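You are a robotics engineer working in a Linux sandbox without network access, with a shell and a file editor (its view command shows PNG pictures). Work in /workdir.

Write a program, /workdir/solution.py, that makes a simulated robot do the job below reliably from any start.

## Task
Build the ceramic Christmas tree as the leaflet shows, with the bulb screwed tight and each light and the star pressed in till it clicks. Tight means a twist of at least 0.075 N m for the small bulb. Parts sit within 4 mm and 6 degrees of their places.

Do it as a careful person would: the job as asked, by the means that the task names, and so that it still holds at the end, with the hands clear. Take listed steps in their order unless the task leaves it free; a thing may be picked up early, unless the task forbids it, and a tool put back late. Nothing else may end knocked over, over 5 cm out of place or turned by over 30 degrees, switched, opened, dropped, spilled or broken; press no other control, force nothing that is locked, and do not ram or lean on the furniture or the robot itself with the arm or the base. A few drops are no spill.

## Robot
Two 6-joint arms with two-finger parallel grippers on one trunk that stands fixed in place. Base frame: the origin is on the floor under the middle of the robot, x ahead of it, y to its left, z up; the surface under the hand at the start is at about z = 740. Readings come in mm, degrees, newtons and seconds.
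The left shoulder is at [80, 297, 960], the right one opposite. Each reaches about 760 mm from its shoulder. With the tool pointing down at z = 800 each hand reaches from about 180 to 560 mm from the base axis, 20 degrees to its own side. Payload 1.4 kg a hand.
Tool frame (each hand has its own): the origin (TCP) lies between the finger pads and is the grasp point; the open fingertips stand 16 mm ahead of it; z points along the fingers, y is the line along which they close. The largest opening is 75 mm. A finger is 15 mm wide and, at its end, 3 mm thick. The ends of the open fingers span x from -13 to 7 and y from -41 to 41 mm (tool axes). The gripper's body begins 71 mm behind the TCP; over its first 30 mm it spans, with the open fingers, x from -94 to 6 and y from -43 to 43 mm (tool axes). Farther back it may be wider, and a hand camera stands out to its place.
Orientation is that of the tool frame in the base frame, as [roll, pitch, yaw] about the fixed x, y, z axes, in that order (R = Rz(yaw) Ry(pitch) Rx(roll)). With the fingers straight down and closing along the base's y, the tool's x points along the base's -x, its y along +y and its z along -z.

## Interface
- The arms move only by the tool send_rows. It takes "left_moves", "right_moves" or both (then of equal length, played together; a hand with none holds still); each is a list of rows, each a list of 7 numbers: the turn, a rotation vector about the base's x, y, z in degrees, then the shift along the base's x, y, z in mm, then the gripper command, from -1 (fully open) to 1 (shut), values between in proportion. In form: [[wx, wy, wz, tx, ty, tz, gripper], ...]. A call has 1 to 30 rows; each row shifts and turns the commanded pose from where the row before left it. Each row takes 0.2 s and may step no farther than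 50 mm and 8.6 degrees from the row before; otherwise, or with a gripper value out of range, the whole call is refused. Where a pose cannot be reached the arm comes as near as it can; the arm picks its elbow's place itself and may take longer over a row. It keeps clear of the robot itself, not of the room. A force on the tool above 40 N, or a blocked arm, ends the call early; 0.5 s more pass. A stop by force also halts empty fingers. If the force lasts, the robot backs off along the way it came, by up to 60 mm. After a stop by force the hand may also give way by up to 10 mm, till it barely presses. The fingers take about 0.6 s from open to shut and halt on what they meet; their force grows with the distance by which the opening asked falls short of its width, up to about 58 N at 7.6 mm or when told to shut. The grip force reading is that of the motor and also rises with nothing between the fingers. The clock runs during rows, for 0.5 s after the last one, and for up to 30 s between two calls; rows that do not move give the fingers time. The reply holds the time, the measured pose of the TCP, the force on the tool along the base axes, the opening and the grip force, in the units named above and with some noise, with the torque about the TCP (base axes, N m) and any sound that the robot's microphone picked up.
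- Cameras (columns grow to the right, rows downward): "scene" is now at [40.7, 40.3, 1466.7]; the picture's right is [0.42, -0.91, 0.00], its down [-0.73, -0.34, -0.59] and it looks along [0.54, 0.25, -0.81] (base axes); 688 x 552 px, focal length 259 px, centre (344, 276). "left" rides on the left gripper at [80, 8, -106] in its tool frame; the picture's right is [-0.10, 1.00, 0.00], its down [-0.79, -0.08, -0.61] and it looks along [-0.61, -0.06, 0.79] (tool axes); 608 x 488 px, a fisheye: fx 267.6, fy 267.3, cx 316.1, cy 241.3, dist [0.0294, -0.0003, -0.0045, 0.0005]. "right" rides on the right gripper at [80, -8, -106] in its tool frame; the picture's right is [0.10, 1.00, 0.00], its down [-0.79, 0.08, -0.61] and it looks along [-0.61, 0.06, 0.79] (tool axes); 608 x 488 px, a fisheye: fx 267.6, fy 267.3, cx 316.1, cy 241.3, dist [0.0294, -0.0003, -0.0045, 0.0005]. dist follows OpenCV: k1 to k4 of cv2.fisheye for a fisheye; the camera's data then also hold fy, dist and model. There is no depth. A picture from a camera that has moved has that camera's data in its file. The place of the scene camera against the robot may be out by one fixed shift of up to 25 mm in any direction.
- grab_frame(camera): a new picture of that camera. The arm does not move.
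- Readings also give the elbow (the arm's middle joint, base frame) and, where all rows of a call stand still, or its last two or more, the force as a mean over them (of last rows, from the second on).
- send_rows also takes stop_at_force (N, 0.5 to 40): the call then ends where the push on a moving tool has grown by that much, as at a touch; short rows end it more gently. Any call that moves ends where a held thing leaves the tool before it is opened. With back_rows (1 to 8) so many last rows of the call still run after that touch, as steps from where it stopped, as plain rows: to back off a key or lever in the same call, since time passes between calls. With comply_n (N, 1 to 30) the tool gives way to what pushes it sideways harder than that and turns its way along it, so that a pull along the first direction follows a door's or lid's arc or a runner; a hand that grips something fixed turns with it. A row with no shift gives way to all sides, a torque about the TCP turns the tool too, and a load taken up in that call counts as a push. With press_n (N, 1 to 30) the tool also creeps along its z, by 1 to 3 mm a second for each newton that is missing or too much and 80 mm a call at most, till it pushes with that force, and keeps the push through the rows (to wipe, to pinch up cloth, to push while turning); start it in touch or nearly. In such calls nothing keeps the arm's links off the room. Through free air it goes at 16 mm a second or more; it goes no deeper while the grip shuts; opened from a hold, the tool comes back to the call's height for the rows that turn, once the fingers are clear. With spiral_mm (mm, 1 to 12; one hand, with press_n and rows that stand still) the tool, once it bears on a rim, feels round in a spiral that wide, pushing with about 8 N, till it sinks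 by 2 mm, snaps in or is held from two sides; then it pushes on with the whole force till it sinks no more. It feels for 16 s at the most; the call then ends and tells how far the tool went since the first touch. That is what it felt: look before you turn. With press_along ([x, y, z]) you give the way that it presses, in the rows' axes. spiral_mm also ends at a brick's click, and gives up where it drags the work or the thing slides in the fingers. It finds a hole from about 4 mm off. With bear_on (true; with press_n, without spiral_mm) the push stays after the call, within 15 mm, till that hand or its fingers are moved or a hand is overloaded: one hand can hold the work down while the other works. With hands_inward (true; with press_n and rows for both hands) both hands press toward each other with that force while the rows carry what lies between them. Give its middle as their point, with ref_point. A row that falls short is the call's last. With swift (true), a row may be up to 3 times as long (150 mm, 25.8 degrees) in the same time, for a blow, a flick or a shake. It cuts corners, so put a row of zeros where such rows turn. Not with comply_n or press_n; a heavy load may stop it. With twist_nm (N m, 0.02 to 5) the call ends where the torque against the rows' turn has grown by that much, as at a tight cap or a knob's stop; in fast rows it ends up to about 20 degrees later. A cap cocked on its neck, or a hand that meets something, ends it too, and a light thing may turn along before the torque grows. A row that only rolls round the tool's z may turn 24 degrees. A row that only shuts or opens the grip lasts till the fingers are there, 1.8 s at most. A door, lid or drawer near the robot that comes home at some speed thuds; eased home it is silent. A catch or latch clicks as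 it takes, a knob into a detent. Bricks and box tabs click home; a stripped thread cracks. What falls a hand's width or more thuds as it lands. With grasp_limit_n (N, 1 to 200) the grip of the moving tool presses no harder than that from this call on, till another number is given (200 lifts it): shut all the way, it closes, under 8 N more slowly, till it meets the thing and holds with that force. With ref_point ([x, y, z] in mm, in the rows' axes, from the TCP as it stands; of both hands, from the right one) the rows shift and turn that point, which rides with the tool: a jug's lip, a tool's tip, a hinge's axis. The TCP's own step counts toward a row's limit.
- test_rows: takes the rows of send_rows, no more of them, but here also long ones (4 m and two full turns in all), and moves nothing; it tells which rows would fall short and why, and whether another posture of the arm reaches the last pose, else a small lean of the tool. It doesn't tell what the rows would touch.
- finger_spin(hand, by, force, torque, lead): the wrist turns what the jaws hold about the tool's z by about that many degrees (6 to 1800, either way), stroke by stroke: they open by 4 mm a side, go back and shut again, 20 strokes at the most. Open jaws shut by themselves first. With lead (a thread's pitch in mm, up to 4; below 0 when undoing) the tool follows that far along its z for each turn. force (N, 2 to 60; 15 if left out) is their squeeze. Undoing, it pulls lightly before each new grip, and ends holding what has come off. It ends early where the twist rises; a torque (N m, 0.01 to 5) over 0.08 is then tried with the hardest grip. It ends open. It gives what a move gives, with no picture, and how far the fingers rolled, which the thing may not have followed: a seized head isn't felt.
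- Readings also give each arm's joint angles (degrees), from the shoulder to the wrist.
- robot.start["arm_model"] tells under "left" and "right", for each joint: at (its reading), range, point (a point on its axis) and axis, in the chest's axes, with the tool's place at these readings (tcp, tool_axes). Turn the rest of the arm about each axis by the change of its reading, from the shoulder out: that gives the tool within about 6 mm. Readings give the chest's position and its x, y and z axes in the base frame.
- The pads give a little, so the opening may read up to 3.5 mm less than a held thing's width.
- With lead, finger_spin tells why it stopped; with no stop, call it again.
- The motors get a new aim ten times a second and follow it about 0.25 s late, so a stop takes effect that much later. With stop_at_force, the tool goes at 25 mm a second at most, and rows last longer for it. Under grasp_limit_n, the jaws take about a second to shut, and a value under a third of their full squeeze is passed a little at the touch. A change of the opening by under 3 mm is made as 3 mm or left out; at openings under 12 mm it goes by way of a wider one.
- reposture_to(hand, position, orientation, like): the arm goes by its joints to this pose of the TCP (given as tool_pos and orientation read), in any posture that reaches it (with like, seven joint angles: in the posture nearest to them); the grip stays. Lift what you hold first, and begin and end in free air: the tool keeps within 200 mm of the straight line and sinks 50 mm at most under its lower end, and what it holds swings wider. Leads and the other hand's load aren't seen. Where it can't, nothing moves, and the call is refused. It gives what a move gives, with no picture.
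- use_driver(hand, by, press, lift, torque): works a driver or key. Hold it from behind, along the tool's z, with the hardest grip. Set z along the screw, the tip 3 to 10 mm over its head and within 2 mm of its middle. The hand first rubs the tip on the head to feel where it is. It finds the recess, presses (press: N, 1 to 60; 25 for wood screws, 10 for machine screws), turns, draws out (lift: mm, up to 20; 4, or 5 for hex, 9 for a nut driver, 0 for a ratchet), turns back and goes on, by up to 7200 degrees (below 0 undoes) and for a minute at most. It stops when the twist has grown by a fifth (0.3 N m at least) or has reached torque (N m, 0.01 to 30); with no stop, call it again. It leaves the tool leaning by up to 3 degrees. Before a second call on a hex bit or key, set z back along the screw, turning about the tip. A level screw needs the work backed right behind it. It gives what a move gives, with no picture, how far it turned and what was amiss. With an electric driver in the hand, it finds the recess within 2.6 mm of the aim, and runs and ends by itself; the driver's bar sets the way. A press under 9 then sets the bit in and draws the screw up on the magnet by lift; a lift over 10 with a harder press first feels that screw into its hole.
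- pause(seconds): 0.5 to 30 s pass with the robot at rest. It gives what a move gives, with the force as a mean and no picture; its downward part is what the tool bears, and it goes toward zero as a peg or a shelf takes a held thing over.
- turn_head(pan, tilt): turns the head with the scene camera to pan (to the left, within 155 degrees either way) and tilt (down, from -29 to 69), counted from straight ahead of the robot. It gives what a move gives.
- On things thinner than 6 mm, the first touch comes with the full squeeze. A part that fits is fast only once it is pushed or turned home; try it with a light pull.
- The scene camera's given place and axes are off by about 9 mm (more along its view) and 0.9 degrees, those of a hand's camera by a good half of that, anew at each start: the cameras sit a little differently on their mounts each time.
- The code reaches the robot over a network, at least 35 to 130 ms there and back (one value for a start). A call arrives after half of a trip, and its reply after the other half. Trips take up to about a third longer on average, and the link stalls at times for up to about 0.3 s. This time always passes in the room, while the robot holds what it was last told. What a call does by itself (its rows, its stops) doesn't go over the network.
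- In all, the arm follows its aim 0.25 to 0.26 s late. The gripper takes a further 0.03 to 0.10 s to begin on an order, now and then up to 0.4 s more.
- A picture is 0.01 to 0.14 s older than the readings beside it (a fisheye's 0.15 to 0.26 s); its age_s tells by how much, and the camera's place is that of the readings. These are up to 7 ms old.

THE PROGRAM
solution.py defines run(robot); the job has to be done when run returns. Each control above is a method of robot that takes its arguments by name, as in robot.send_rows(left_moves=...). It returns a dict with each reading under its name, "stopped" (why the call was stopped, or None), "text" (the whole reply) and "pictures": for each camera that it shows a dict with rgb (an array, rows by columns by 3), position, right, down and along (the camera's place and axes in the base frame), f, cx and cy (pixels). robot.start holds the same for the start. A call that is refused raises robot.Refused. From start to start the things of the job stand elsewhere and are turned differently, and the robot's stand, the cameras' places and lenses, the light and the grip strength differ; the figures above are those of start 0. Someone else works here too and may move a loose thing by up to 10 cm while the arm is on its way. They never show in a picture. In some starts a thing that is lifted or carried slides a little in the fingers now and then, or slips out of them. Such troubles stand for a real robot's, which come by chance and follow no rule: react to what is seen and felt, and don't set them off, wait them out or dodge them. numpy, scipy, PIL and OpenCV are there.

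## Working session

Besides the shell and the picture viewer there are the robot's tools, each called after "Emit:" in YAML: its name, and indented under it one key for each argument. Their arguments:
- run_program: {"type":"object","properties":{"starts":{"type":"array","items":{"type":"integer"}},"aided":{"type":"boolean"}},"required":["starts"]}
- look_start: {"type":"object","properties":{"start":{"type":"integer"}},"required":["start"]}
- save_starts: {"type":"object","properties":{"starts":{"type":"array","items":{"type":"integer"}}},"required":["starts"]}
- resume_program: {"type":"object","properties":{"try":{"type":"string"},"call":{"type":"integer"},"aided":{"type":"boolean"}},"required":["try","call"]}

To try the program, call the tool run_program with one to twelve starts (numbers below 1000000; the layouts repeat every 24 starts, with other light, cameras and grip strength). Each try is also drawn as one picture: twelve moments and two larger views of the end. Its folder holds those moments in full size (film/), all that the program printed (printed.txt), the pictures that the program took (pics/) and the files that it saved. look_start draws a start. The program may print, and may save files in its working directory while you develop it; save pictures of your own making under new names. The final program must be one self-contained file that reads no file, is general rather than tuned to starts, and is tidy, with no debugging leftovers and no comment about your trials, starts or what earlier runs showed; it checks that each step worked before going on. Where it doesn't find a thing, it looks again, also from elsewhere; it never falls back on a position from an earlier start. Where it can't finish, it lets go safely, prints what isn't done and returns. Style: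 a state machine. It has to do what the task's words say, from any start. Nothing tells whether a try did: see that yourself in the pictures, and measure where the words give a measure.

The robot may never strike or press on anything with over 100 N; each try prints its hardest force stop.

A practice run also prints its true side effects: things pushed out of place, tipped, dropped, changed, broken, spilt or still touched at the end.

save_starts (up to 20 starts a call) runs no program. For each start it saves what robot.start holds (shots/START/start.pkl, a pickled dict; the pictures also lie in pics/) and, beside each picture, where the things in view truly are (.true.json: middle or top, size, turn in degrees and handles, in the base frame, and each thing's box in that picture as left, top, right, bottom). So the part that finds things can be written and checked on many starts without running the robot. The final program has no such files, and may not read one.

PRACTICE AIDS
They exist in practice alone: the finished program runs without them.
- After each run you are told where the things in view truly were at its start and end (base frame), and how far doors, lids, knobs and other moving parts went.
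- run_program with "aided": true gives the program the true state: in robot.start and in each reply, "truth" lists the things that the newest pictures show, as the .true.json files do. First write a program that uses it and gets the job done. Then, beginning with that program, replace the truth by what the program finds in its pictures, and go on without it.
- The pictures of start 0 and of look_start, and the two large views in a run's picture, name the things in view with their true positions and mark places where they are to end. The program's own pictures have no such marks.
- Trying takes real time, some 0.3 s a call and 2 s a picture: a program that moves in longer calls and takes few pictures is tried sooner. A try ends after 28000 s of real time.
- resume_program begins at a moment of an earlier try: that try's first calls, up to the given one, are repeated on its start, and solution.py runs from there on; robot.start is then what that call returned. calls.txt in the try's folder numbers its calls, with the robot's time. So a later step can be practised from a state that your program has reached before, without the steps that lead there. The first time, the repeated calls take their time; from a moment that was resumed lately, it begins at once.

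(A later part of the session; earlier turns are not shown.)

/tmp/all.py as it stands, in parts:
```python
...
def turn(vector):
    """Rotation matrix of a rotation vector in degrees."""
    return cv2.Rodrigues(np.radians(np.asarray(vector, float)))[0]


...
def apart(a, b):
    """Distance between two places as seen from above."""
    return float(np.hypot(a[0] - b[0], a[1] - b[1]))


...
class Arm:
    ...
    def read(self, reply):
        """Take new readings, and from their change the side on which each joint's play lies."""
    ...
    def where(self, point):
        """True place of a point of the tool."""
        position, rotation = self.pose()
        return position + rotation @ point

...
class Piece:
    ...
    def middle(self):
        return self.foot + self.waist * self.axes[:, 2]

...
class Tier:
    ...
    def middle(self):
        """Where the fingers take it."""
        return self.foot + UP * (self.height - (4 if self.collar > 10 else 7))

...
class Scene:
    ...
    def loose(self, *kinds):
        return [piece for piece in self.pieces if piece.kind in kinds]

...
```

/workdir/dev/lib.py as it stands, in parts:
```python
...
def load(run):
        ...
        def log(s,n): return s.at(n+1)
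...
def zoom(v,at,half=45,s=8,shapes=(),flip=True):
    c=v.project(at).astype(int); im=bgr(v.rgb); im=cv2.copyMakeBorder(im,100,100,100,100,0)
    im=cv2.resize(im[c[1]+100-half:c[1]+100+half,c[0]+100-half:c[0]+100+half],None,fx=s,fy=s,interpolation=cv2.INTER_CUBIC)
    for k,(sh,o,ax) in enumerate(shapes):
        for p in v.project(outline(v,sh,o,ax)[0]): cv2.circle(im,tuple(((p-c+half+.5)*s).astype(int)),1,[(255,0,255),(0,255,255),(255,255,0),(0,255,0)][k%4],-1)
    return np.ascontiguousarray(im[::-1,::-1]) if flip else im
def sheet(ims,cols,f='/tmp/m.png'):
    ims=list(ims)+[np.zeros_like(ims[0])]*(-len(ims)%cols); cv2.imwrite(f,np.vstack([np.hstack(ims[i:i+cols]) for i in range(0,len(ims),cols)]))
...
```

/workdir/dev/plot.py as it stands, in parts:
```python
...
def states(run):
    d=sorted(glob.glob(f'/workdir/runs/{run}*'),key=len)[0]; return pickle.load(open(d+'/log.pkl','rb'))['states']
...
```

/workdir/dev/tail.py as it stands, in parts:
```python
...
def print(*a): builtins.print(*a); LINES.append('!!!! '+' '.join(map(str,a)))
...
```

```bash
cd /workdir/dev; cat plot.py; cat > t.py <<'E'
from plot import *
b,V,S=load('046_start191')
ims=[]
for n in (320,321,323):
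    v=V.log(n); ims.append(zoom(v,np.array([408.7,54.7,805]),45,6))
sheet(ims,3)
E
python3 t.py
```

```text
from lib import *
def why(arm,pose,gap,ob,rise=45):
    p,R=pose; h=arm.hand(p+4*UP,R,gap); h[2*len(FINGER):,3]+=6; low=arm.solve(p,R,spare=4); high=None if low is None else arm.solve(p+rise*UP,R,low,spare=4)
    return round(ob.room(h),1), low is not None, high is not None and (round(ob.room(arm.body(high,gap))),round(ob.room(arm.body(low)[-6:])))
def plot(sc,site=None,k=.45,title=''):
    im=np.full((int(750*k),int(1400*k),3),230,np.uint8); f=lambda p:(int((950-p[1])*k),int((900-p[0])*k))
    for t in [sc.base,*sc.tiers]:
        if t.foot is not None: cv2.circle(im,f(t.foot),int((t.ring+(7 if t.count else -6))*k),(0,120,0) if t.count else (120,120,120),2)
    if site is not None: cv2.circle(im,f(site),int(96*k),(255,0,255),1)
    for top,yaw,half in sc.obstacles().boxes: cv2.polylines(im,[np.array([f(top+turn([0,0,yaw])@[half[0]*i,half[1]*j,0]) for i,j in((1,1),(1,-1),(-1,-1),(-1,1))])],True,(0,80,160))
    for i,p in enumerate(sc.pieces):
        c=dict(red=(0,0,255),yellow=(0,190,220),blue=(255,0,0),bulb=(90,90,90),star=(0,140,255))[p.kind]
        cv2.line(im,f(p.foot),f(p.foot+p.length*p.axes[:,2]),c,4); cv2.circle(im,f(p.foot),2,(0,0,0),-1); cv2.putText(im,str(i),f(p.middle+[-25,-10,0]),0,.35,(0,0,0))
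    cv2.putText(im,title,(5,15),0,.5,(0,0,0)); return im
def states(run):
    d=sorted(glob.glob(f'/workdir/runs/{run}*'),key=len)[0]; return pickle.load(open(d+'/log.pkl','rb'))['states']
def at(run,n): return pickle.loads(states(run)[n][1])
```

View /tmp/m.png

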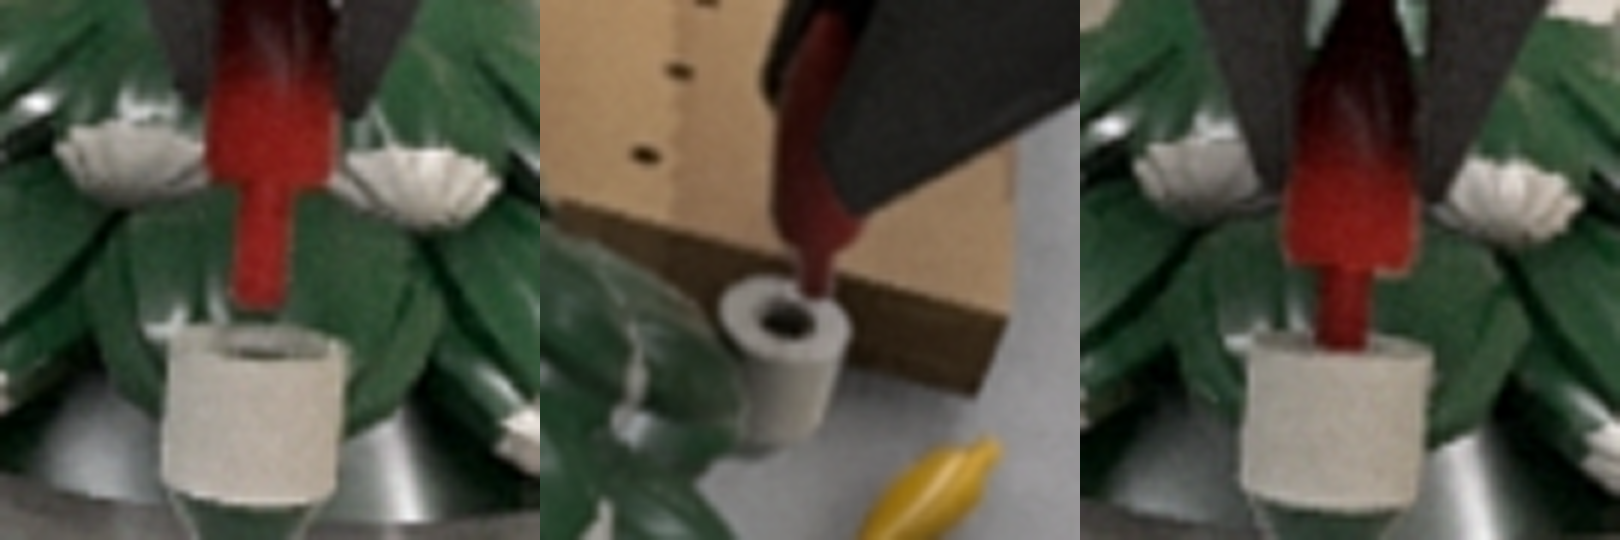

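```bash
cd /workdir/dev; cat > ins.py <<'E'
# ins.py RUN : one line for each insertion attempt
from plot import *
import re,ast
def A(s): return np.array(s.split(),float)
rows=[]
for d in sorted(glob.glob(f'/workdir/runs/{sys.argv[1]}*')):
    run=os.path.basename(d); S=states(run); cur=None; looks=0
    for l in open(d+'/log.txt'):
        if ' take ' in l and ' right ' in l: kind=l.split()[2]; pitch=l.split()[-2]
        if ' == ' in l: cur=None; looks=0; st=None
        m=re.match(r' *(\d+) +offset miss \[(.*?)\] mouth \[(.*?)\] (.*)',l)
        if m:
            n=int(m.group(1)); looks+=1
            if st is None: st=pickle.loads(S[max(k for k in S if k!='end' and k<=n)][1]).station
            cur=dict(run=run[-3:],n=n,kind=kind,pitch=pitch,looks=looks,miss=A(m.group(2)),mouth=A(m.group(3)),parts=[float(x.split()[-1]) for x in m.group(4).split('|')],dr=[],snap=False,R=turn([0,0,st+180]),depth=None)
        m=re.match(r' *(\d+) +drive r \[(.*?)\] (\S+) at \[(.*?)\] F \[(.*?)\] (.*)',l)
        if m and cur and m.group(3)!='0':
            if not cur['dr']: rows.append(cur)
            t=ast.literal_eval(m.group(6)); cur['dr'].append(((A(m.group(4))-cur['mouth'])@cur['R'],A(m.group(5))@cur['R'],t[0][2] if t else -1))
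        if cur and 'heard: snap' in l: cur['snap']=True
        m=re.match(r' *\d+ +depth (\S+)',l)
        if m and cur: cur['depth']=float(m.group(1))
if __name__=='__main__':
  for r in rows:
    print(r['run'],'%4d'%r['n'],r['kind'][:3],r['pitch'],r['looks'],'miss',r['miss'].round(1),'far %.2f'%r['parts'][3],'at',r['dr'][0][0].round(1),'F',r['dr'][0][1].round(0),'d',r['depth'],'tilt',[x[2] for x in r['dr']],'' if r['snap'] else 'NO')
E
python3 ins.py 046 | tr -s ' ' | cut -c1-150 | grep -v " bul " | awk 'NR%1==0' | head -150
```

```text
168 302 red -35 4 miss [ 0.2 -0. -2. ] far 0.90 at [-1.1 0.1 -6.5] F [-1. -1. 4.] d 3.9 tilt [3, 4] 
168 334 red -35 2 miss [ 0.2 0.1 -4.6] far 0.80 at [-1.9 -1.1 -6.2] F [-3. 0. 5.] d 4.1 tilt [1, 1] 
168 366 red -25 2 miss [ 1.7 -0.5 -3.4] far 0.74 at [-0.8 -0.6 -6.8] F [-4. 1. 6.] d 5.4 tilt [1, 1] 
168 412 red -35 3 miss [ 1.6 0.1 -2.4] far 0.76 at [-2.1 0.4 -5.5] F [-1. -0. 3.] d 3.5 tilt [1, 1] 
168 462 red -35 5 miss [ 0.8 -0.5 -3.4] far 0.80 at [-3. -0.6 -6.2] F [-2. 1. 5.] d 4.2 tilt [3, 3] 
168 509 red -35 3 miss [ 0.5 0.5 -3.7] far 0.78 at [-1.1 0.4 -5.1] F [0. 0. 4.] d 1.9 tilt [4] NO
168 515 red -35 4 miss [-0.3 0.5 -7.4] far 0.84 at [-2. -0.4 -7.5] F [-4. 0. 8.] d 4.3 tilt [6, 6] 
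168 571 yel -35 3 miss [ 1.3 0.7 -4.2] far 0.83 at [-0.1 0.2 -7. ] F [-2. 0. 5.] d 5.7 tilt [3, 3] 
168 632 yel -35 7 miss [ 2.3 0.8 -3. ] far 0.64 at [ 1.6 -1. -8. ] F [-3. 0. 7.] d 4.3 tilt [1, 1] 
168 689 yel -35 5 miss [ 0.9 0.1 -2.6] far 0.70 at [-1.7 -0.7 -5.2] F [-3. -0. 4.] d 2.8 tilt [2, 1] 
168 746 yel -35 5 miss [ 0.2 -0.2 -4. ] far 0.69 at [-0. -0.5 -6.8] F [-0. -0. 4.] d 3.9 tilt [0, 0] 
168 795 yel -35 3 miss [ 1.8 0. -4.5] far 0.87 at [-1.2 1.5 -8. ] F [-7. -1. 8.] d 4.7 tilt [4, 3] 
168 853 blu -25 5 miss [ 0.3 -0.2 -3.4] far 0.58 at [ 0.8 0.6 -7. ] F [-2. -0. 4.] d 5.1 tilt [-1, -1] 
168 903 blu -25 7 miss [ 1.6 -0.4 -4.3] far 0.62 at [ 1.3 0.4 -6.7] F [-1. 0. 3.] d 4.8 tilt [-1, -1] 
168 949 blu -25 2 miss [ 0.6 -0.3 -3.5] far 0.70 at [-1.4 -0.3 -6.7] F [-1. 0. 4.] d 4.8 tilt [-1, -1] 
168 997 blu -25 2 miss [ 0.8 0.4 -2.7] far 0.63 at [ 1.8 0.3 -5.4] F [-1. 0. 4.] d 3.2 tilt [-1, -1] 
168 1087 sta -17 4 miss [ 0.7 -0.1 -5.4] far 0.83 at [-1.9 0. -3.5] F [1. 0. 6.] d 1.5 tilt [-1] NO
168 1096 sta -17 6 miss [-0. 0.9 -4.2] far 0.81 at [-0. -1.4 -6.4] F [1. 2. 2.] d 2.8 tilt [-1, -1, -1] 
173 260 red -35 3 miss [ 1.1 -0.4 -3.8] far 0.70 at [-0.5 0.2 -5.4] F [-2. 0. 5.] d 2.6 tilt [1, 1] 
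173 309 red -35 3 miss [-0.1 -0.4 -2.4] far 0.76 at [-2.2 -0.1 -5.9] F [-0. 1. 3.] d 3.5 tilt [1, 1] 
175 250 red -25 5 miss [ 1. -0.9 -5. ] far 0.68 at [-0.4 -0. -6.6] F [-2. -1. 6.] d 5.1 tilt [1, 0] 
175 284 red -25 3 miss [ 0.8 0.7 -3.7] far 0.78 at [-0.2 -0.1 -4.9] F [-0. 0. 4.] d 3.0 tilt [1, 1] 
175 324 red -25 2 miss [ 0. -0.4 -4.2] far 0.63 at [ 1. 0.9 -4. ] F [ 0. -0. 5.] d 2.5 tilt [0, 1] 
175 371 red -35 3 miss [ 2.1 0.7 -2.8] far 0.71 at [-0.8 -0.3 -6.3] F [ 0. -0. 4.] d 3.9 tilt [1, 0] 
175 411 red -25 2 miss [ 0.2 -0.2 -3.1] far 0.71 at [-0.8 0.2 -5.5] F [1. 1. 3.] d 4.1 tilt [0, 1] 
175 456 red -25 2 miss [ 0.7 -0.3 -3.2] far 0.67 at [-0.5 0.3 -6.2] F [-1. 0. 4.] d 4.6 tilt [1, 0] 
175 559 yel -35 7 miss [ 1.5 -0.7 -3.4] far 0.56 at [ 3.1 -1. -7.8] F [-1. 1. 6.] d 4.5 tilt [1, 1] 
175 605 yel -35 2 miss [ 0.3 0.5 -4.8] far 0.59 at [ 2.8 -0.2 -7.2] F [-0. 1. 4.] d 3.9 tilt [1, 1] 
175 660 yel -35 4 miss [ 0.9 0.6 -4.9] far 0.91 at [-0.4 -0.2 -6.9] F [-2. -0. 6.] d 4.2 tilt [1, 1] 
175 709 yel -35 2 miss [ 0. 0.3 -5.2] far 0.77 at [ 1.3 -0.2 -6.7] F [-1. -0. 4.] d 3.8 tilt [2, 2] 
175 763 yel -35 5 miss [ 1.7 0.2 -3.4] far 0.71 at [ 1.2 -0.4 -6.2] F [1. 0. 3.] d 2.9 tilt [2, 2] 
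175 814 blu -25 2 miss [ 0.6 0.5 -6.4] far 0.76 at [ 4.6 0.2 -6.3] F [-0. 0. 6.] d 4.5 tilt [-1, -1] 
175 861 blu -25 7 miss [ 0.4 0.5 -4.7] far 0.55 at [ 0.6 -0.1 -7.1] F [-1. -1. 4.] d 5.1 tilt [-1, -1] 
175 973 blu -25 7 miss [ 1.4 -0.3 -4.8] far 0.71 at [-0.4 0.2 -8. ] F [-4. 1. 6.] d 5.5 tilt [-1, -1] 
175 1023 blu -25 4 miss [ 0.5 -0.7 -5.1] far 0.67 at [ 0.3 -0.3 -7.6] F [-6. -0. 7.] d 5.4 tilt [-1, -1] 
175 1054 sta 55 3 miss [ 1.3 -0.4 -5.2] far 0.83 at [-6.7 -0.8 -7.9] F [0. 0. 1.] d 7.6 tilt [-1, -1] 
177 240 red -25 3 miss [ 0.2 0.1 -5.8] far 0.70 at [-1.4 0.3 -7.4] F [-3. -1. 6.] d 5.2 tilt [1, 1] 
177 279 red -25 4 miss [ 0.8 0.8 -4.2] far 0.71 at [-1.7 0.6 -5.6] F [ 1. -0. 4.] d 3.6 tilt [1, 0] 
177 312 red -25 2 miss [ 0.5 0.4 -3.3] far 0.73 at [-1.9 -0.1 -6.2] F [-2. -0. 4.] d 4.7 tilt [1, 0] 
177 358 red -35 3 miss [ 1. -0.3 -4.6] far 0.90 at [-2.8 -1.2 -6.7] F [-2. -1. 6.] d 4.4 tilt [4, 6] 
177 403 red -35 2 miss [ 2.2 0. -3. ] far 0.75 at [-2.2 0.5 -6.2] F [-4. -1. 7.] d 5.0 tilt [4, 4] 
177 451 red -35 3 miss [ 0.4 0.3 -5.3] far 0.77 at [-1.7 0.1 -7.4] F [-3. -0. 5.] d 4.9 tilt [2, 1] 
177 502 yel -35 3 miss [ 1.6 0. -4.5] far 0.68 at [-0.3 -0.6 -6.5] F [-1. -0. 5.] d 4.0 tilt [1, 1] 
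177 555 yel -35 5 miss [ 1.6 -0.3 -3.4] far 0.66 at [ 2. 0.6 -6.8] F [0. 0. 4.] d 4.6 tilt [1, 0] 
177 606 yel -35 4 miss [ 1.5 0.2 -2.4] far 0.78 at [-2.4 0.4 -7.1] F [-1. -0. 5.] d 4.3 tilt [5, 4] 
177 651 yel -35 2 miss [ 1.2 0.4 -3.5] far 0.51 at [ 3.7 0.2 -7.7] F [-1. 1. 6.] d 4.1 tilt [2, 2] 
177 699 yel -35 3 miss [-0.3 0.5 -4. ] far 0.54 at [ 5.5 -0.4 -8.1] F [-1. -0. 6.] d 4.1 tilt [2, 2] 
177 754 blu -25 3 miss [ 1. 0.2 -3. ] far 0.54 at [ 4. 0.4 -7.1] F [-2. -0. 5.] d 5.2 tilt [90, 90] 
178 213 red -35 2 miss [ 1.7 -0.6 -3.5] far 0.90 at [-1.9 0.5 -6.9] F [-2. -0. 6.] d 4.3 tilt [4, 6] 
178 260 red -25 7 miss [ 1.6 1.1 -3.6] far 0.78 at [ 0.1 -0.7 -6.7] F [-1. 1. 5.] d 4.8 tilt [1, 1] 
178 292 red -35 2 miss [ 0.3 0. -3.6] far 0.92 at [-1.4 -0. -7.4] F [-5. -0. 9.] d 4.9 tilt [4, 7] 
178 395 red -35 4 miss [ 1.7 0.1 -5.1] far 0.84 at [-1.8 0.1 -7.8] F [-4. 0. 8.] d 4.8 tilt [3, 2] 
178 445 red -35 3 miss [ 1.5 -0.7 -4.6] far 0.84 at [-1.3 1. -7.3] F [-4. -1. 8.] d 4.5 tilt [3, 2] 
178 532 red -35 3 miss [ 0.5 -0.1 -2.6] far 0.67 at [ 0.4 0.5 -7.2] F [-3. -0. 6.] d 4.3 tilt [1, 1] 
178 580 yel -25 2 miss [ 0.8 0.5 -3.7] far 0.75 at [-0.5 0.5 -6.2] F [-3. 0. 5.] d 5.3 tilt [1, 1] 
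178 727 yel -35 2 miss [ 0.6 0.1 -4.6] far 0.71 at [-0.8 -0.1 -6.9] F [-3. -0. 5.] d 4.6 tilt [4, 3] 
178 827 yel -35 2 miss [-0.1 0.3 -4.3] far 0.80 at [-1. 0.8 -7.3] F [ 1. -2. 4.] d 3.9 tilt [3, 5] 
178 877 yel -35 3 miss [ 1.9 -0.4 -5.5] far 0.85 at [ 0.1 -0.1 -7.4] F [-3. -0. 7.] d 4.6 tilt [3, 3] 
179 218 red -25 3 miss [ 0.8 -0.4 -6. ] far 0.69 at [-4.5 -0.2 -6.9] F [-4. -0. 8.] d 5.5 tilt [2, 1] 
179 253 red -25 3 miss [ 1.6 0.2 -4.6] far 0.67 at [-1.5 -1.1 -5.4] F [0. 0. 4.] d 4.4 tilt [2, 1] 
179 296 red -35 2 miss [-0.1 -0.3 -4.9] far 0.82 at [-3.8 -0.6 -6. ] F [-6. -1. 9.] d 4.8 tilt [3, 3] 
179 345 red -35 3 miss [ 0.9 0.5 -3.7] far 0.80 at [-4.3 -0. -3.9] F [-1. -1. 4.] d 2.0 tilt [2] NO
179 354 red -35 5 miss [ 0.8 0.1 -6.5] far 0.80 at [-4.6 -1. -6.8] F [-8. -1. 11.] d 5.2 tilt [3, 2] 
179 404 red -35 2 miss [-0.1 0.5 -3. ] far 0.64 at [-2.7 -0.3 -6.7] F [-3. -1. 6.] d 4.9 tilt [1, 1] 
179 455 red -35 4 miss [ 1.2 0.5 -3.6] far 0.62 at [-2.1 -0.5 -6.2] F [-2. 1. 6.] d 4.2 tilt [2, 1] 
179 559 yel -25 4 miss [ 0.3 0.8 -2.5] far 0.60 at [-0.8 0.1 -6.7] F [ 1. -0. 4.] d 4.9 tilt [1, 1] 
179 653 yel -35 3 miss [ 1. 0.2 -4.3] far 0.65 at [ 2.3 -0.9 -7.5] F [-3. -0. 6.] d 4.1 tilt [1, 1] 
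179 735 yel -35 2 miss [ 0.5 -0.5 -3.5] far 0.54 at [-0.6 -0.5 -6.3] F [-3. -1. 5.] d 5.0 tilt [2, 1] 
179 830 yel -35 6 miss [ 0.7 0.6 -3.2] far 0.70 at [ 0.2 -0.2 -6.3] F [-4. 0. 8.] d 4.8 tilt [2, 1] 
180 464 red -35 4 miss [ 1.8 -0. -3. ] far 0.71 at [ 1.4 0.2 -6.9] F [ 0. -0. 3.] d 3.4 tilt [1, 1] 
180 522 red -35 5 miss [ 1.2 0.4 -4.4] far 0.66 at [-1.9 -0.5 -7.3] F [-2. -0. 4.] d 4.0 tilt [1, 1] 
180 565 red -35 2 miss [ 0.1 0.2 -4.1] far 0.85 at [-2.6 -0.4 -6.5] F [-0. -1. 5.] d 3.7 tilt [3, 3] 
180 623 red -25 6 miss [ 1.5 0.9 -5.6] far 0.64 at [-1.8 -1.5 -7.5] F [-5. 0. 7.] d 5.4 tilt [1, 1] 
180 682 red -35 7 miss [ 1. 0.2 -3.7] far 0.80 at [-3.2 -0.2 -7.2] F [-2. -0. 5.] d 3.9 tilt [3, 2] 
180 723 red -35 2 miss [ 0.9 0.5 -2.9] far 0.68 at [-0.4 0.6 -7.6] F [-2. 0. 7.] d 3.9 tilt [2, 2] 
180 866 yel -35 4 miss [ 1.6 0.4 -5. ] far 0.62 at [ 1.8 -1.3 -8.3] F [-3. 0. 5.] d 3.9 tilt [1, 0] 
180 898 yel -35 2 miss [ 1.5 0.4 -3.1] far 0.70 at [ 0.2 -0.5 -8.5] F [-3. 1. 7.] d 4.1 tilt [0, 0] 
180 945 yel -35 6 miss [ 1.7 0.2 -3.5] far 0.89 at [-2.5 -0.4 -6.9] F [-1. -0. 4.] d 3.5 tilt [3, 3] 
180 995 yel -35 2 miss [ 1.2 0.4 -3.7] far 0.75 at [-2.4 -0.9 -7. ] F [-0. 0. 4.] d 4.3 tilt [2, 2] 
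180 1052 yel -35 5 miss [ 0.4 -0.6 -3.7] far 0.69 at [-2. 0.6 -5.4] F [ 0. -1. 4.] d 3.5 tilt [2, 2] 
180 1343 blu -25 2 miss [ 0.9 0.2 -1. ] far 0.57 at [-1.7 0.4 -6.3] F [-3. -0. 5.] d 3.3 tilt [-1, -1] 
184 250 red -25 3 miss [ 1.7 0.1 -2.8] far 0.67 at [-0.7 -0.6 -6.5] F [-2. -0. 7.] d 5.1 tilt [2, 1] 
184 308 red -35 2 miss [ 0.1 -0.5 -3.4] far 0.75 at [ 0.2 0.4 -7.2] F [-3. 1. 6.] d 5.1 tilt [1, 1] 
184 353 red -35 2 miss [-0.1 -0.1 -3.7] far 0.82 at [-0.6 -0.8 -6.9] F [-3. 0. 6.] d 5.1 tilt [3, 2] 
184 408 red -35 5 miss [ 1.6 0.1 -3.8] far 0.92 at [-4. -1. -6.7] F [-4. -0. 6.] d 4.6 tilt [4, 4] 
184 457 red -35 3 miss [ 1.5 0.1 -4.3] far 0.86 at [-2.3 -0.1 -7.1] F [-2. -0. 7.] d 5.4 tilt [4, 4] 
184 513 red -35 5 miss [ 0.9 -0.7 -4.4] far 0.75 at [-1. -0.2 -7.8] F [-7. -0. 9.] d 5.6 tilt [1, 1] 
184 563 yel -25 2 miss [ 0.7 -0.5 -3.3] far 0.69 at [-1. -0.3 -6.8] F [-1. -0. 4.] d 5.2 tilt [1, 1] 
184 595 yel -25 2 miss [ 1.2 -0.5 -4.5] far 0.63 at [ 0.7 -0.3 -6.8] F [-4. 0. 5.] d 5.4 tilt [2, 1] 
184 656 yel -35 7 miss [ 0.3 1.1 -2.8] far 0.88 at [-0.4 -0.6 -5.4] F [-0. -1. 5.] d 3.8 tilt [2, 2] 
184 758 yel -35 3 miss [ 1.2 0. -4.9] far 0.68 at [-2. -0.2 -7.2] F [-3. -0. 5.] d 4.7 tilt [3, 3] 
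184 804 yel -35 3 miss [ 2.1 -0.6 -3.6] far 0.81 at [-1. -0. -6.6] F [-1. -0. 7.] d 4.2 tilt [4, 3] 
184 857 blu -25 3 miss [ 1.6 0.5 -3.5] far 0.56 at [ 0.4 0.3 -6.9] F [ 1. -1. 5.] d 4.6 tilt [-1, -1] 
184 890 blu -25 2 miss [ 1.8 0.6 -3.2] far 0.49 at [ 2.5 -0.1 -7.4] F [-3. -0. 5.] d 5.1 tilt [-1, -1] 
184 942 blu -25 4 miss [ 2.1 -0.6 -4.3] far 0.58 at [ 0.9 -0.3 -8.2] F [-2. 0. 4.] d 4.8 tilt [-1, -1] 
184 993 blu -25 3 miss [ 0.8 -0.7 -3.7] far 0.64 at [ 1.7 -0.2 -7. ] F [-1. 0. 4.] d 4.9 tilt [-1, -1] 
184 1027 sta 55 4 miss [ 1.1 -0.2 -4.8] far 0.83 at [-7.7 0.2 -2.3] F [-1. 0. 6.] d 1.8 tilt [-1] NO
184 1039 sta 55 7 miss [-0.6 -0.3 -4.1] far 0.83 at [-6.9 -0. -3.7] F [0. 0. 2.] d 2.3 tilt [-1] NO
184 1048 sta 55 9 miss [ 2. 0.1 -5. ] far 0.83 at [-7.9 0.4 -3.1] F [-1. -1. 7.] d 1.8 tilt [-1] NO
184 1054 sta 55 10 miss [ 2.4 -0.1 -4.5] far 0.83 at [-6.7 -0.8 -2.6] F [-3. -1. 0.] d 1.6 tilt [-1] NO
184 1060 sta 55 11 miss [ 1.5 0.8 -3.5] far 0.85 at [-5.9 -0.6 -3.8] F [-2. 0. 0.] d 2.5 tilt [-1, -1] 
186 225 red -25 3 miss [ 1.9 0.6 -4. ] far 0.74 at [-1.4 -0.2 -6.4] F [-2. 0. 6.] d 5.3 tilt [0, 1] 
186 275 red -35 4 miss [ 1.3 0.4 -4.7] far 0.90 at [-3.4 -0.4 -6. ] F [-2. 0. 5.] d 4.6 tilt [1, 1] 
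186 347 red -35 7 miss [ 2.5 0.9 -3.5] far 0.69 at [-1.1 -0.6 -6.1] F [-1. -1. 4.] d 4.1 tilt [1, 0] 
186 392 red -35 3 miss [ 0.6 0. -4.9] far 0.80 at [-2.8 -0.9 -6.2] F [-0. 0. 3.] d 4.1 tilt [1, 1] 
186 437 red -35 2 miss [ 0.5 0.5 -3.9] far 0.78 at [-2.9 -0.9 -6.6] F [-2. 1. 5.] d 4.3 tilt [1, 0] 
186 480 red -35 2 miss [ 0.3 -0.3 -3.3] far 0.73 at [-2. 0. -6.2] F [-0. 0. 5.] d 4.1 tilt [3, 3] 
186 530 yel -35 2 miss [ 0.8 0.3 -2.6] far 0.66 at [-1.4 -0.2 -6.7] F [-1. -1. 5.] d 4.4 tilt [0, 0] 
186 576 yel -35 2 miss [ 0.9 0.3 -3.2] far 0.69 at [-1.5 -0.9 -5.6] F [-0. 0. 5.] d 3.0 tilt [1, 0] 
186 672 yel -25 2 miss [ 1.2 0.5 -1.9] far 0.57 at [-0.7 -0.4 -7.5] F [-4. -1. 6.] d 5.7 tilt [0, 1] 
186 726 yel -35 4 miss [ 1. -0.2 -3. ] far 0.72 at [-1.8 -0.1 -6.4] F [-1. -0. 4.] d 4.8 tilt [1, 1] 
186 774 yel -35 2 miss [ 0.2 -0.5 -4.7] far 0.81 at [-1.1 -1.2 -6.6] F [0. 0. 4.] d 3.6 tilt [1, 1] 
186 845 blu -25 4 miss [ 0.1 -0.1 -3.7] far 0.57 at [-0.8 -0.5 -6.9] F [-1. -0. 5.] d 5.0 tilt [-1, -1] 
186 887 blu -25 2 miss [ 0.6 0.3 -3.8] far 0.54 at [ 1.2 -1.2 -5.9] F [-2. 1. 6.] d 5.0 tilt [-1, -1] 
186 932 blu -25 2 miss [ 1. 0.4 -4.4] far 0.67 at [-1.2 -1.2 -6.2] F [-0. -0. 4.] d 5.0 tilt [-1, -1] 
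186 996 blu -25 8 miss [-0.1 -0. -3.9] far 0.69 at [ 0.6 -0.4 -6.4] F [0. 0. 4.] d 4.8 tilt [-1, -1] 
186 1030 sta 55 4 miss [ 1. -0.7 -6.6] far 0.87 at [-4.5 -0.7 -3.5] F [ 1. -1. 4.] d 2.0 tilt [-1] NO
186 1042 sta 55 7 miss [-0. -0. -2.6] far 0.85 at [-4.3 -0.8 -4.3] F [0. 0. 2.] d 2.3 tilt [-1] NO
186 1051 sta 55 9 miss [ 1.6 0.1 -4.4] far 0.85 at [-5.5 -0.6 -3.8] F [-0. -0. 6.] d 1.7 tilt [-1] NO
186 1060 sta 55 11 miss [ 1.1 -0.4 -4.8] far 0.87 at [-7.9 -1.2 -9. ] F [2. 0. 2.] d 8.9 tilt [-1, -1] 
189 256 red -35 2 miss [ 0.2 0.3 -3.9] far 0.87 at [ 0.8 0.1 -7.1] F [-1. -1. 4.] d 4.5 tilt [1, 1] 
189 308 red -35 5 miss [ 0.5 0.8 -4.1] far 0.78 at [-0.6 -0.7 -7.1] F [-3. -2. 7.] d 4.8 tilt [1, 0] 
189 354 red -35 3 miss [ 1.6 0.1 -4.4] far 0.72 at [ 2.3 -0.3 -8. ] F [-4. -1. 7.] d 5.0 tilt [1, 0] 
189 408 red -25 5 miss [-0. 0.6 -3.4] far 0.87 at [-0.1 0.2 -5.4] F [ 2. -0. 4.] d 4.0 tilt [1, 0] 
189 463 red -35 6 miss [ 2.1 0.3 -4.4] far 0.71 at [ 0.9 0. -6.7] F [-0. -0. 3.] d 4.5 tilt [0, 0] 
189 529 red -25 9 miss [ 0. -0.6 -4.4] far 0.69 at [ 0. 0.4 -6.9] F [-2. -1. 5.] d 5.0 tilt [1, 1] 
189 617 yel -35 3 miss [ 0.7 -0.6 -4.2] far 0.75 at [ 1. 0.7 -6. ] F [ 1. -1. 4.] d 3.5 tilt [1, 0] 
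189 653 yel -35 3 miss [ 1.2 0. -5.5] far 0.67 at [ 1.1 0.2 -7.5] F [-3. -1. 7.] d 4.4 tilt [0, 0] 
189 702 yel -35 3 miss [ 2. 0.2 -4.1] far 0.68 at [-0.6 0.5 -5.3] F [0. 0. 5.] d 2.7 tilt [1, 1] 
189 746 yel -35 2 miss [ 1.8 -0. -4.4] far 0.72 at [-1.1 -0.3 -6.3] F [-0. 0. 4.] d 4.2 tilt [0, 0] 
189 829 yel -35 2 miss [ 1.9 0.4 -3. ] far 0.91 at [-0.6 -0.5 -4.2] F [-1. -0. 4.] d 2.4 tilt [2, 2] 
189 923 blu -25 3 miss [ 2. -0.7 -2.3] far 0.57 at [ 1.5 -0.3 -6.7] F [-0. -1. 4.] d 4.9 tilt [90, 90] 
189 968 blu -25 2 miss [ 1.4 0.4 -5.1] far 0.62 at [ 2. 0.8 -7.7] F [-4. 0. 7.] d 5.5 tilt [1, 0] 
189 1138 blu -25 3 miss [ 2. 0.3 -4. ] far 0.54 at [ 2.9 -0.1 -6.4] F [-2. 0. 5.] d 4.8 tilt [0, 0] 
191 321 red -35 3 miss [ 1.3 -0.4 -4.1] far 0.51 at [ 4.8 -0.5 -6.7] F [-2. 0. 6.] d 3.5 tilt [9, 12, 12, 13, 15] NO
```

```bash
cd /workdir/runs; for s in 173 175 178 179 186 189; do echo "#### $s"; grep -B4 "left the tool" 046_start$s/log.txt | grep -v -E "^--|again|TEXT stopped" | cut -c1-125 | grep -E "take|jaws . 0|lift|!!!!|heard|drive|descend"; done
```

```text
#### 173
  85   descend l at [579.4 126.9 757.2] err [-0.3  0.7 -0.4] F [-1.5 -0.3  1. ]
  86   jaws l 0 -> 10.4 (60 N) F [ 0.2 -0.4  4.4]
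  87   lift l gap 10.4 F [ 0.   0.  -1.4]
!!!! clear: the left arm was stopped: stopped in row 15 (left hand): the held thing left the tool; the commanded pose is now 
 364   descend r at [384.5 119.4 831.7] err [ 1.7 -0.4  0.9] F [-0.1 -0.4  1.5]
 367   drive FAILED 
!!!! light: the right arm was stopped: stopped in row 10 (right hand): the held thing left the tool; the commanded pose is no
#### 175
 471   descend l at [342.4 671.9 809.8] err [-0.1 -0.5 -0.6] F [-0.3 -0.8  0. ]
 472   jaws l 0 -> 32.3 (52 N) F [ 0.2 -0.2  3.2]
 473   lift FAILED 
!!!! stack: the left arm was stopped: stopped in row 6 (left hand): the held thing left the tool; the commanded pose is now t
 888   jaws r 0 -> 10.6 (52 N) F [-1.7 -1.1  3.7]
 889   lift r gap 10.6 F [ 0.1 -0.7 -1.1]
 891  take small tier [458.8 158.9 956. ] left 49 25 53.6
 892    TEXT heard: thud
!!!! light: the right arm was stopped: stopped in row 8 (right hand): the held thing left the tool; the commanded pose is now
#### 178
 320   descend r at [ 347.9 -156.6  775.1] err [-0.7  0.5 -0.6] F [ 0.3 -0.3  3.3]
 321   jaws r 0 -> 10.6 (52 N) F [ 0.  -0.4  2.4]
 322   lift r gap 10.6 F [ 0.5  0.3 -0.2]
!!!! light: the right arm was stopped: stopped in row 24 (right hand): the held thing left the tool; the commanded pose is no
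 473   descend r at [ 349.5 -103.8  775.1] err [ 1.3  0.8 -0.6] F [-0.9 -1.2  3.3]
 474   jaws r 0 -> 10.4 (52 N) F [ 0.  -0.7  2.6]
 475   lift r gap 10.4 F [ 1.5 -0.3 -1.8]
!!!! light: the right arm was stopped: stopped in row 4 (right hand): the held thing left the tool; the commanded pose is now
 594   descend r at [ 235.4 -118.2  757.2] err [ 0.7  1.3 -1. ] F [0.4 0.6 3.4]
 595   jaws r 0 -> 10.4 (52 N) F [ 2.2 -0.3  2.7]
 596   lift r gap 10.4 F [ 0.3  0.2 -0.1]
 597    TEXT heard: thud, thud, thud
!!!! light: the right arm was stopped: stopped in row 11 (right hand): the held thing left the tool; the commanded pose is no
 655   jaws l 0 -> 32.6 (52 N) F [-0.8  0.2  1.9]
 657   drive l [0. 0. 0.] 9 at [395.8 197.4 892.7] F [ 1.1 -0.8  2.5] [([390.0, 204.0, 866.0], 164.0, 1, [832.0, 900.0])]
 658   drive l [0. 0. 0.] 20 at [394.  198.6 890.2] F [ 1.9 -0.9 18.7] [([390.0, 204.0, 866.0], 164.0, 0, [833.0, 899.0])]
 660    TEXT heard: thud
!!!! light: the right arm was stopped: stopped in row 11 (right hand): the held thing left the tool; the commanded pose is no
 756   jaws r 0 -> 10.4 (52 N) F [0.4 0.6 3.1]
 757   lift r gap 10.4 F [ 0.1 -0.4 -0.8]
 759  take middle tier [401.5 194.4 892.4] left 38 25 69.0
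 760    TEXT heard: thud, thud
!!!! light: the right arm was stopped: stopped in row 9 (right hand): the held thing left the tool; the commanded pose is now
#### 179
 578  take middle tier [415.4 125.4 892.8] left 22 25 69.0
 582    TEXT heard: thud
 582   descend FAILED 
!!!! light: the left arm was stopped: stopped in row 2 (right hand): the held thing left the tool; the commanded pose is now 
#### 186
 613   descend l at [461.9 142.8 899.9] err [-0.3 -0.1 -1.2] F [0.  0.4 1.8]
!!!! light: the left arm was stopped: stopped in row 1 (left hand): the held thing left the tool; the commanded pose is now t
#### 189
 760   descend r at [ 406.6 -358.4  757.1] err [2.4 1.2 1. ] F [-0.7  0.8  0.9]
 761   jaws r 0 -> 10.1 (57 N) F [-0.4  0.1  3.6]
 762   lift r gap 10.1 F [-0.1  0.2 -0.9]
!!!! light: the right arm was stopped: stopped in row 4 (right hand): the held thing left the tool; the commanded pose is now
1006   jaws l 0 -> 18.7 (57 N) F [-0.7  1.2 -0.4]
1008   drive l [0. 0. 0.] 9 at [473.4 114.5 953.8] F [-1.3 -1.3  4.1] [([470.0, 115.0, 926.0], 36.0, 1, [884.0, 969.0])]
1009   drive l [0. 0. 0.] 20 at [470.7 115.6 950.6] F [-0.7 -3.6 19.4] [([470.0, 115.0, 926.0], 36.0, 0, [885.0, 967.0])]
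1011    TEXT heard: thud
!!!! light: the right arm was stopped: stopped in row 10 (right hand): the held thing left the tool; the commanded pose is no
```

```bash
cd /workdir/dev; cat > slips.py <<'E'
from plot import *
import re
for d in sorted(d for r in sys.argv[1:] for d in glob.glob(f'/workdir/runs/{r}*')):
    run=os.path.basename(d); S=states(run); keys=sorted(k for k in S if k!='end'); L=open(d+'/log.txt').read().split('\n')
    T={int(l.split()[0]):l for l in open(d+'/calls.txt') if l.split()[0].isdigit()}
    for i,l in enumerate(L):
        if l.startswith('!!!!') and ('left the tool' in l or 'left the fingers' in l):
            n=int(L[i+1].split()[0]); b=pickle.loads(S[n][1]); lift=[int(x.split()[0]) for x in L[:i] if '  lift ' in x][-1]
            hand='left' if '(left' in l else 'right'; a=getattr(b,hand)
            if a.held is None: print(run[-3:],n,'nothing held',l[:60]); continue
            nxt=[k for k in keys if k>n and S[k][0]=='choose']; new=[]
            if nxt and isinstance(a.held,Piece):
                s=pickle.loads(S[nxt[0]][1]).scene
                new=[p.middle.round() for p in s.loose(a.held.kind) if all(apart(p.middle,o.middle)>12 for o in b.scene.pieces if o is not a.held)]
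            at=a.where(a.held_at)
            print(run[-3:],n,l.split()[1],hand[0],a.held.name[:6],'gap %.1f'%a.gap,'calls since lift',n-lift,'from',a.taken_from.round(),'at',at.round(),'found',*new,*['%.0f'%apart(p,at) for p in new],'tree',b.scene.base.foot[:2].round())
E
python3 slips.py 045 046; head -5 ../runs/046_start178/calls.txt | cut -c1-200
```

```text
145 504 light: r red li gap 0.0 calls since lift 0 from [395. -19. 764.] at [397. -18. 808.] found tree [454. 207.]
145 740 light: r yellow gap 0.0 calls since lift 2 from [407. -87. 747.] at [ 463. -129.  909.] found tree [453. 208.]
145 779 light: r yellow gap 0.0 calls since lift 2 from [ 382. -224.  746.] at [ 476. -124.  905.] found tree [452. 207.]
146 234 stack: l large  gap 0.0 calls since lift 0 from [575. 468. 738.] at [580. 469. 785.] found tree [489. 190.]
146 575 stack: l middle gap 0.0 calls since lift 1 from [380. 621. 737.] at [466. 498. 825.] found tree [469. 191.]
146 704 light: r yellow gap 0.0 calls since lift 12 from [ 457. -111.  764.] at [ 513. -144.  905.] found tree [467. 188.]
146 798 light: r yellow gap 0.0 calls since lift 1 from [401. -75. 764.] at [392.  14. 813.] found tree [473. 187.]
146 1223 recover: r star gap 0.0 calls since lift 1 from [526.  37. 747.] at [403. -18. 833.] found tree [472. 191.]
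158 559 light: r yellow gap 0.0 calls since lift 3 from [394. -75. 764.] at [ 420. -316.  941.] found tree [440. 226.]
173 88 clear: l yellow gap 0.0 calls since lift 1 from [562. 124. 746.] at [333.   5. 810.] found tree [441. 199.]
173 367 light: r red li gap 0.0 calls since lift 26 from [ 395. -113.  764.] at [391. 125. 779.] found tree [450. 201.]
175 473 stack: l middle gap 0.0 calls since lift 0 from [344. 675. 738.] at [347. 676. 784.] found tree [456. 157.]
175 892 light: r blue l gap 0.0 calls since lift 3 from [ 350. -128.  764.] at [ 461. -202.  941.] found tree [458. 155.]
178 323 light: r red li gap 0.0 calls since lift 1 from [ 334. -131.  764.] at [327.  26. 799.] found tree [397. 198.]
178 476 light: r red li gap 0.0 calls since lift 1 from [333. -80. 764.] at [328. -71. 848.] found tree [397. 198.]
178 597 light: r yellow gap 0.0 calls since lift 1 from [ 212. -107.  746.] at [261. -68. 849.] found tree [397. 197.]
178 660 light: r yellow gap 0.0 calls since lift 14 from [ 345. -123.  764.] at [ 474. -133.  909.] found tree [397. 197.]
178 760 light: r yellow gap 0.0 calls since lift 3 from [339. -80. 764.] at [ 440. -202.  919.] found tree [397. 197.]
179 582 light: r yellow gap 0.0 calls since lift 6 from [ 350. -248.  746.] at [ 259. -438.  975.] found tree [415. 125.]
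184 696 nothing held !!!! recover: the right arm was stopped: stopped in row 7 (l
186 614 nothing held !!!! light: the left arm was stopped: stopped in row 1 (left
189 763 light: r yellow gap 0.0 calls since lift 1 from [ 422. -372.  746.] at [ 422. -335.  794.] found tree [471. 112.]
189 1011 light: r blue l gap 0.0 calls since lift 13 from [403. -37. 764.] at [ 496. -155.  930.] found tree [473. 110.]
1 0.8 s send_rows
2 3.6 s send_rows
3 4.4 s send_rows
4 9.3 s send_rows
5 13.4 s send_rows
```

```bash
cd /workdir/dev; sed -i "s/nxt=\[k for k in keys if k>n and S\[k\]\[0\]=='choose'\]/nxt=[k2 for k,k2 in zip(keys,keys[1:]) if k>n and S[k][0]=='survey']/" slips.py; python3 slips.py 045 046 | grep -v -E "stack|nothing" | sed 's/gap 0.0 calls since lift//' | tr -s ' '
```

```text
145 504 light: r red li 0 from [395. -19. 764.] at [397. -18. 808.] found [397. -13. 764.] 5 tree [454. 207.]
145 740 light: r yellow 2 from [407. -87. 747.] at [ 463. -129. 909.] found [543. -21. 764.] 134 tree [453. 208.]
145 779 light: r yellow 2 from [ 382. -224. 746.] at [ 476. -124. 905.] found [489. -42. 764.] 83 tree [452. 207.]
146 704 light: r yellow 12 from [ 457. -111. 764.] at [ 513. -144. 905.] found [ 616. -152. 746.] 103 tree [467. 188.]
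146 798 light: r yellow 1 from [401. -75. 764.] at [392. 14. 813.] found [418. -4. 764.] 31 tree [473. 187.]
146 1223 recover: r star 1 from [526. 37. 747.] at [403. -18. 833.] found tree [472. 191.]
158 559 light: r yellow 3 from [394. -75. 764.] at [ 420. -316. 941.] found [ 579. -312. 746.] 159 tree [440. 226.]
173 88 clear: l yellow 1 from [562. 124. 746.] at [333. 5. 810.] found [338. 11. 764.] 8 tree [441. 199.]
173 367 light: r red li 26 from [ 395. -113. 764.] at [391. 125. 779.] found [439. 113. 746.] [447. 61. 746.] 50 85 tree [450. 201.]
175 892 light: r blue l 3 from [ 350. -128. 764.] at [ 461. -202. 941.] found [ 448. -249. 746.] 49 tree [458. 155.]
178 323 light: r red li 1 from [ 334. -131. 764.] at [327. 26. 799.] found [343. 18. 764.] 18 tree [397. 198.]
178 476 light: r red li 1 from [333. -80. 764.] at [328. -71. 848.] found [351. -90. 764.] 30 tree [397. 198.]
178 597 light: r yellow 1 from [ 212. -107. 746.] at [261. -68. 849.] found [ 236. -184. 746.] 118 tree [397. 197.]
178 660 light: r yellow 14 from [ 345. -123. 764.] at [ 474. -133. 909.] found [ 604. -149. 746.] [736. 151. 746.] 131 387 tree [397. 197.]
178 760 light: r yellow 3 from [339. -80. 764.] at [ 440. -202. 919.] found [ 645. -137. 746.] 215 tree [397. 197.]
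179 582 light: r yellow 6 from [ 350. -248. 746.] at [ 259. -438. 975.] found tree [415. 125.]
189 763 light: r yellow 1 from [ 422. -372. 746.] at [ 422. -335. 794.] found [ 459. -381. 746.] 59 tree [471. 112.]
189 1011 light: r blue l 13 from [403. -37. 764.] at [ 496. -155. 930.] found [ 788. -124. 746.] 294 tree [473. 110.]
```

View /workdir/runs/046_start179/film.png

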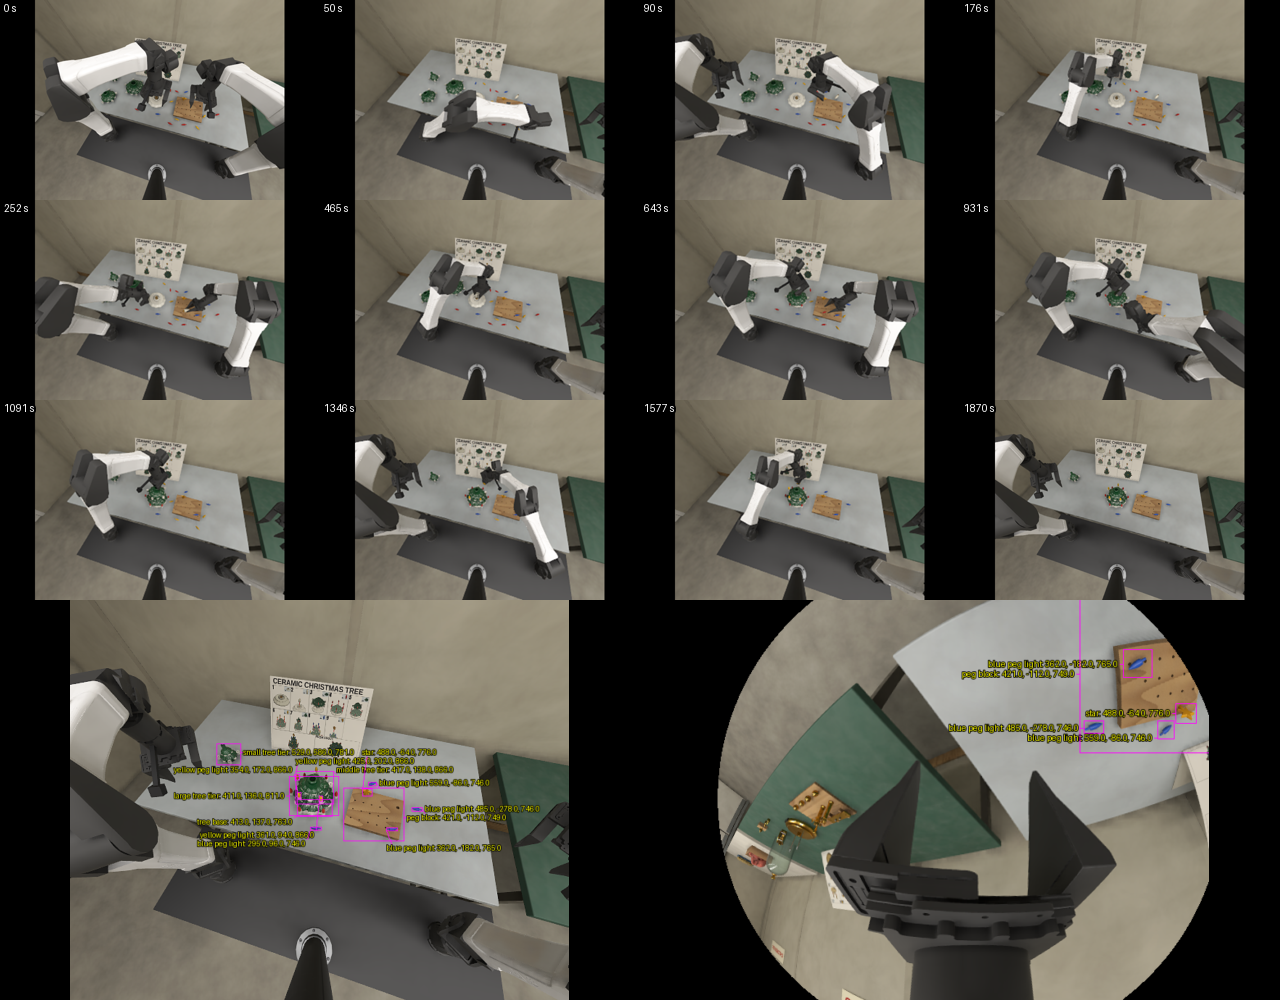

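```bash
cd /workdir/runs; awk '$1>=338 && $1<=425 || /!!!!/' 046_start173/log.txt | grep -v -E "jaws|reset" | sed -n 2,52p | cut -c1-215 | tr -s ' '
```

```text
 338 descend r at [389.9 -84.4 775.1] err [-1. -2.6 5.5] F [ 1. 1.9 10.6]
 341 lift r gap 9.9 F [ 0. 0.2 -0.1]
 342 take large tier [451.1 201.8 840.2] left 23 25 75
 345 again large tier True [453.4 201.5 840.3] d [ 2.2 -0.3 0.1] yaw -68.9 -2.2 [([460.0, 201.0, 811.0], -129.0, 0, [775.0, 847.0])]
 346 descend l at [449.5 199.8 849.4] err [ 0.6 0.6 -0.1] F [-1.2 -0.5 0.1]
 349 drive l [0. 0. 0.] 9 at [451.4 201.2 840.4] F [ 0.9 -1.7 4.2] [([458.0, 202.0, 811.0], 172.0, 0, [775.0, 847.0])]
 350 drive l [0. 0. 0.] 20 at [448.5 202.9 837.9] F [ 4.7 -1.7 15.5] [([458.0, 202.0, 811.0], 172.0, 0, [775.0, 847.0])]
 354 offset miss [ 4.2 2.7 -13.9] mouth [397. 132.3 796.8] w [-1.4 1.5 1.3] 0.92 | d [-0.1 -0. 0. ] 1.00 | r [-0.2 -1. -5.4] 1.00 | r [-0.9 -0.4 0.3] 0.82
 355 descend r at [385.8 118.4 830.3] err [-2.9 -2.3 -0.1] F [0.3 0.1 1.2]
 357 offset miss [ 4.2 0.4 -3.7] mouth [395.9 133.1 796.7] w [-1.1 0.8 -0.1] 0.89 | d [0.1 0. 0. ] 1.00 | r [-0. -0. -0.1] 1.00 | r [-0.5 -0.3 0.3] 0.83
 358 descend r at [387.4 121.2 830.6] err [-0.1 -0. 1.5] F [ 0.1 -0.5 0.5]
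 360 offset miss [-2.3 1.2 -4.7] mouth [395.8 133.5 797.6] w [-0.1 0.4 0.9] 0.90 | d [ 0. -0. 0.] 1.00 | r [0. 0. 0.] 0.98 | r [-0.4 -0.5 0.4] 0.80
 361 descend r at [385.6 120.1 830.1] err [ 0.4 -0.3 -1.3] F [-1.4 -1.1 1.4]
 363 offset miss [-1. 0.8 -1.3] mouth [395.9 133.4 797.7] w [ 0.1 -0.1 0.1] 0.86 | d [-0.1 -0.6 0.7] 0.87 | r [-0. 0. 0.1] 1.00 | r [-0. 0.1 -0.1] 0.83
 364 descend r at [384.5 119.4 831.7] err [ 1.7 -0.4 0.9] F [-0.1 -0.4 1.5]
 366 offset miss [ 0.2 0.7 -5.5] mouth [396.6 132.9 797.5] w [ 0.7 -0.5 -0.1] 0.88 | d [ 0.2 0.6 -0.7] 1.00 | r [ 0. -0. -0.1] 1.00 | r [-0.5 -0.7 0.7] 0.81
 367 drive FAILED 
!!!! light: the right arm was stopped: stopped in row 10 (right hand): the held thing left the tool; the commanded pose is now the measured one
 367 == recover t 810.3 real 1415
 370 drive l [0. 0. 0.] 0 at [456.6 199.4 842.6] F [-3.9 2.4 -4.4] [([460.0, 202.0, 811.0], 172.0, 0, [775.0, 847.0])]
 377 == survey t 831.6 real 1450
 399 == choose t 869.0 real 1508
 399 == light t 869.0 real 1508
 399 take red light [299.4 185.4 745.9] left 320 10 28.7
 401 again red light True [300. 186.3 745.9] d [0.6 0.9 0. ] yaw 140.5 0.4 [([307.0, 187.0, 746.0], 140.0, 90, [740.0, 752.0])]
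 403 descend l at [299.4 186.8 757.1] err [-1.1 0.8 -0.8] F [-0.3 0. 2.6]
 405 lift l gap 10.5 F [-0.4 -0.3 -1.1]
 407 descend l at [396.1 -51. 776.5] err [ 0.8 1.6 -0.7] F [ 0.1 -0.2 1.3]
 409 take red light [396.5 -51.7 764.2] right 126 -35 28.7
 415 again red light True [394.3 -54.2 764.2] d [-2.2 -2.5 0. ] yaw 126.2 -0.3 [([401.0, -52.0, 765.0], -144.0, 90, [757.0, 773.0])]
 417 descend r at [388.9 -46.8 775.1] err [1. 1.1 0.6] F [-1. 0.9 1.7]
 419 lift r gap 10.5 F [-0.6 0.5 -0.6]
 421 take large tier [453.4 201.5 840.3] left -37 25 75
 424 again large tier True [453.7 199.2 839.1] d [ 0.3 -2.2 -1.3] yaw -127.6 -0.1 [([460.0, 202.0, 811.0], 172.0, 0, [775.0, 847.0])]
 425 descend l at [450.3 201.8 848.1] err [-0.4 0.9 -1.5] F [0.7 0.8 0. ]
!!!! light: no open socket of the large tier is to be seen
!!!! light: no open socket of the large tier is to be seen
!!!! light: no open socket of the large tier is to be seen
!!!! light: no open socket of the large tier is to be seen
```

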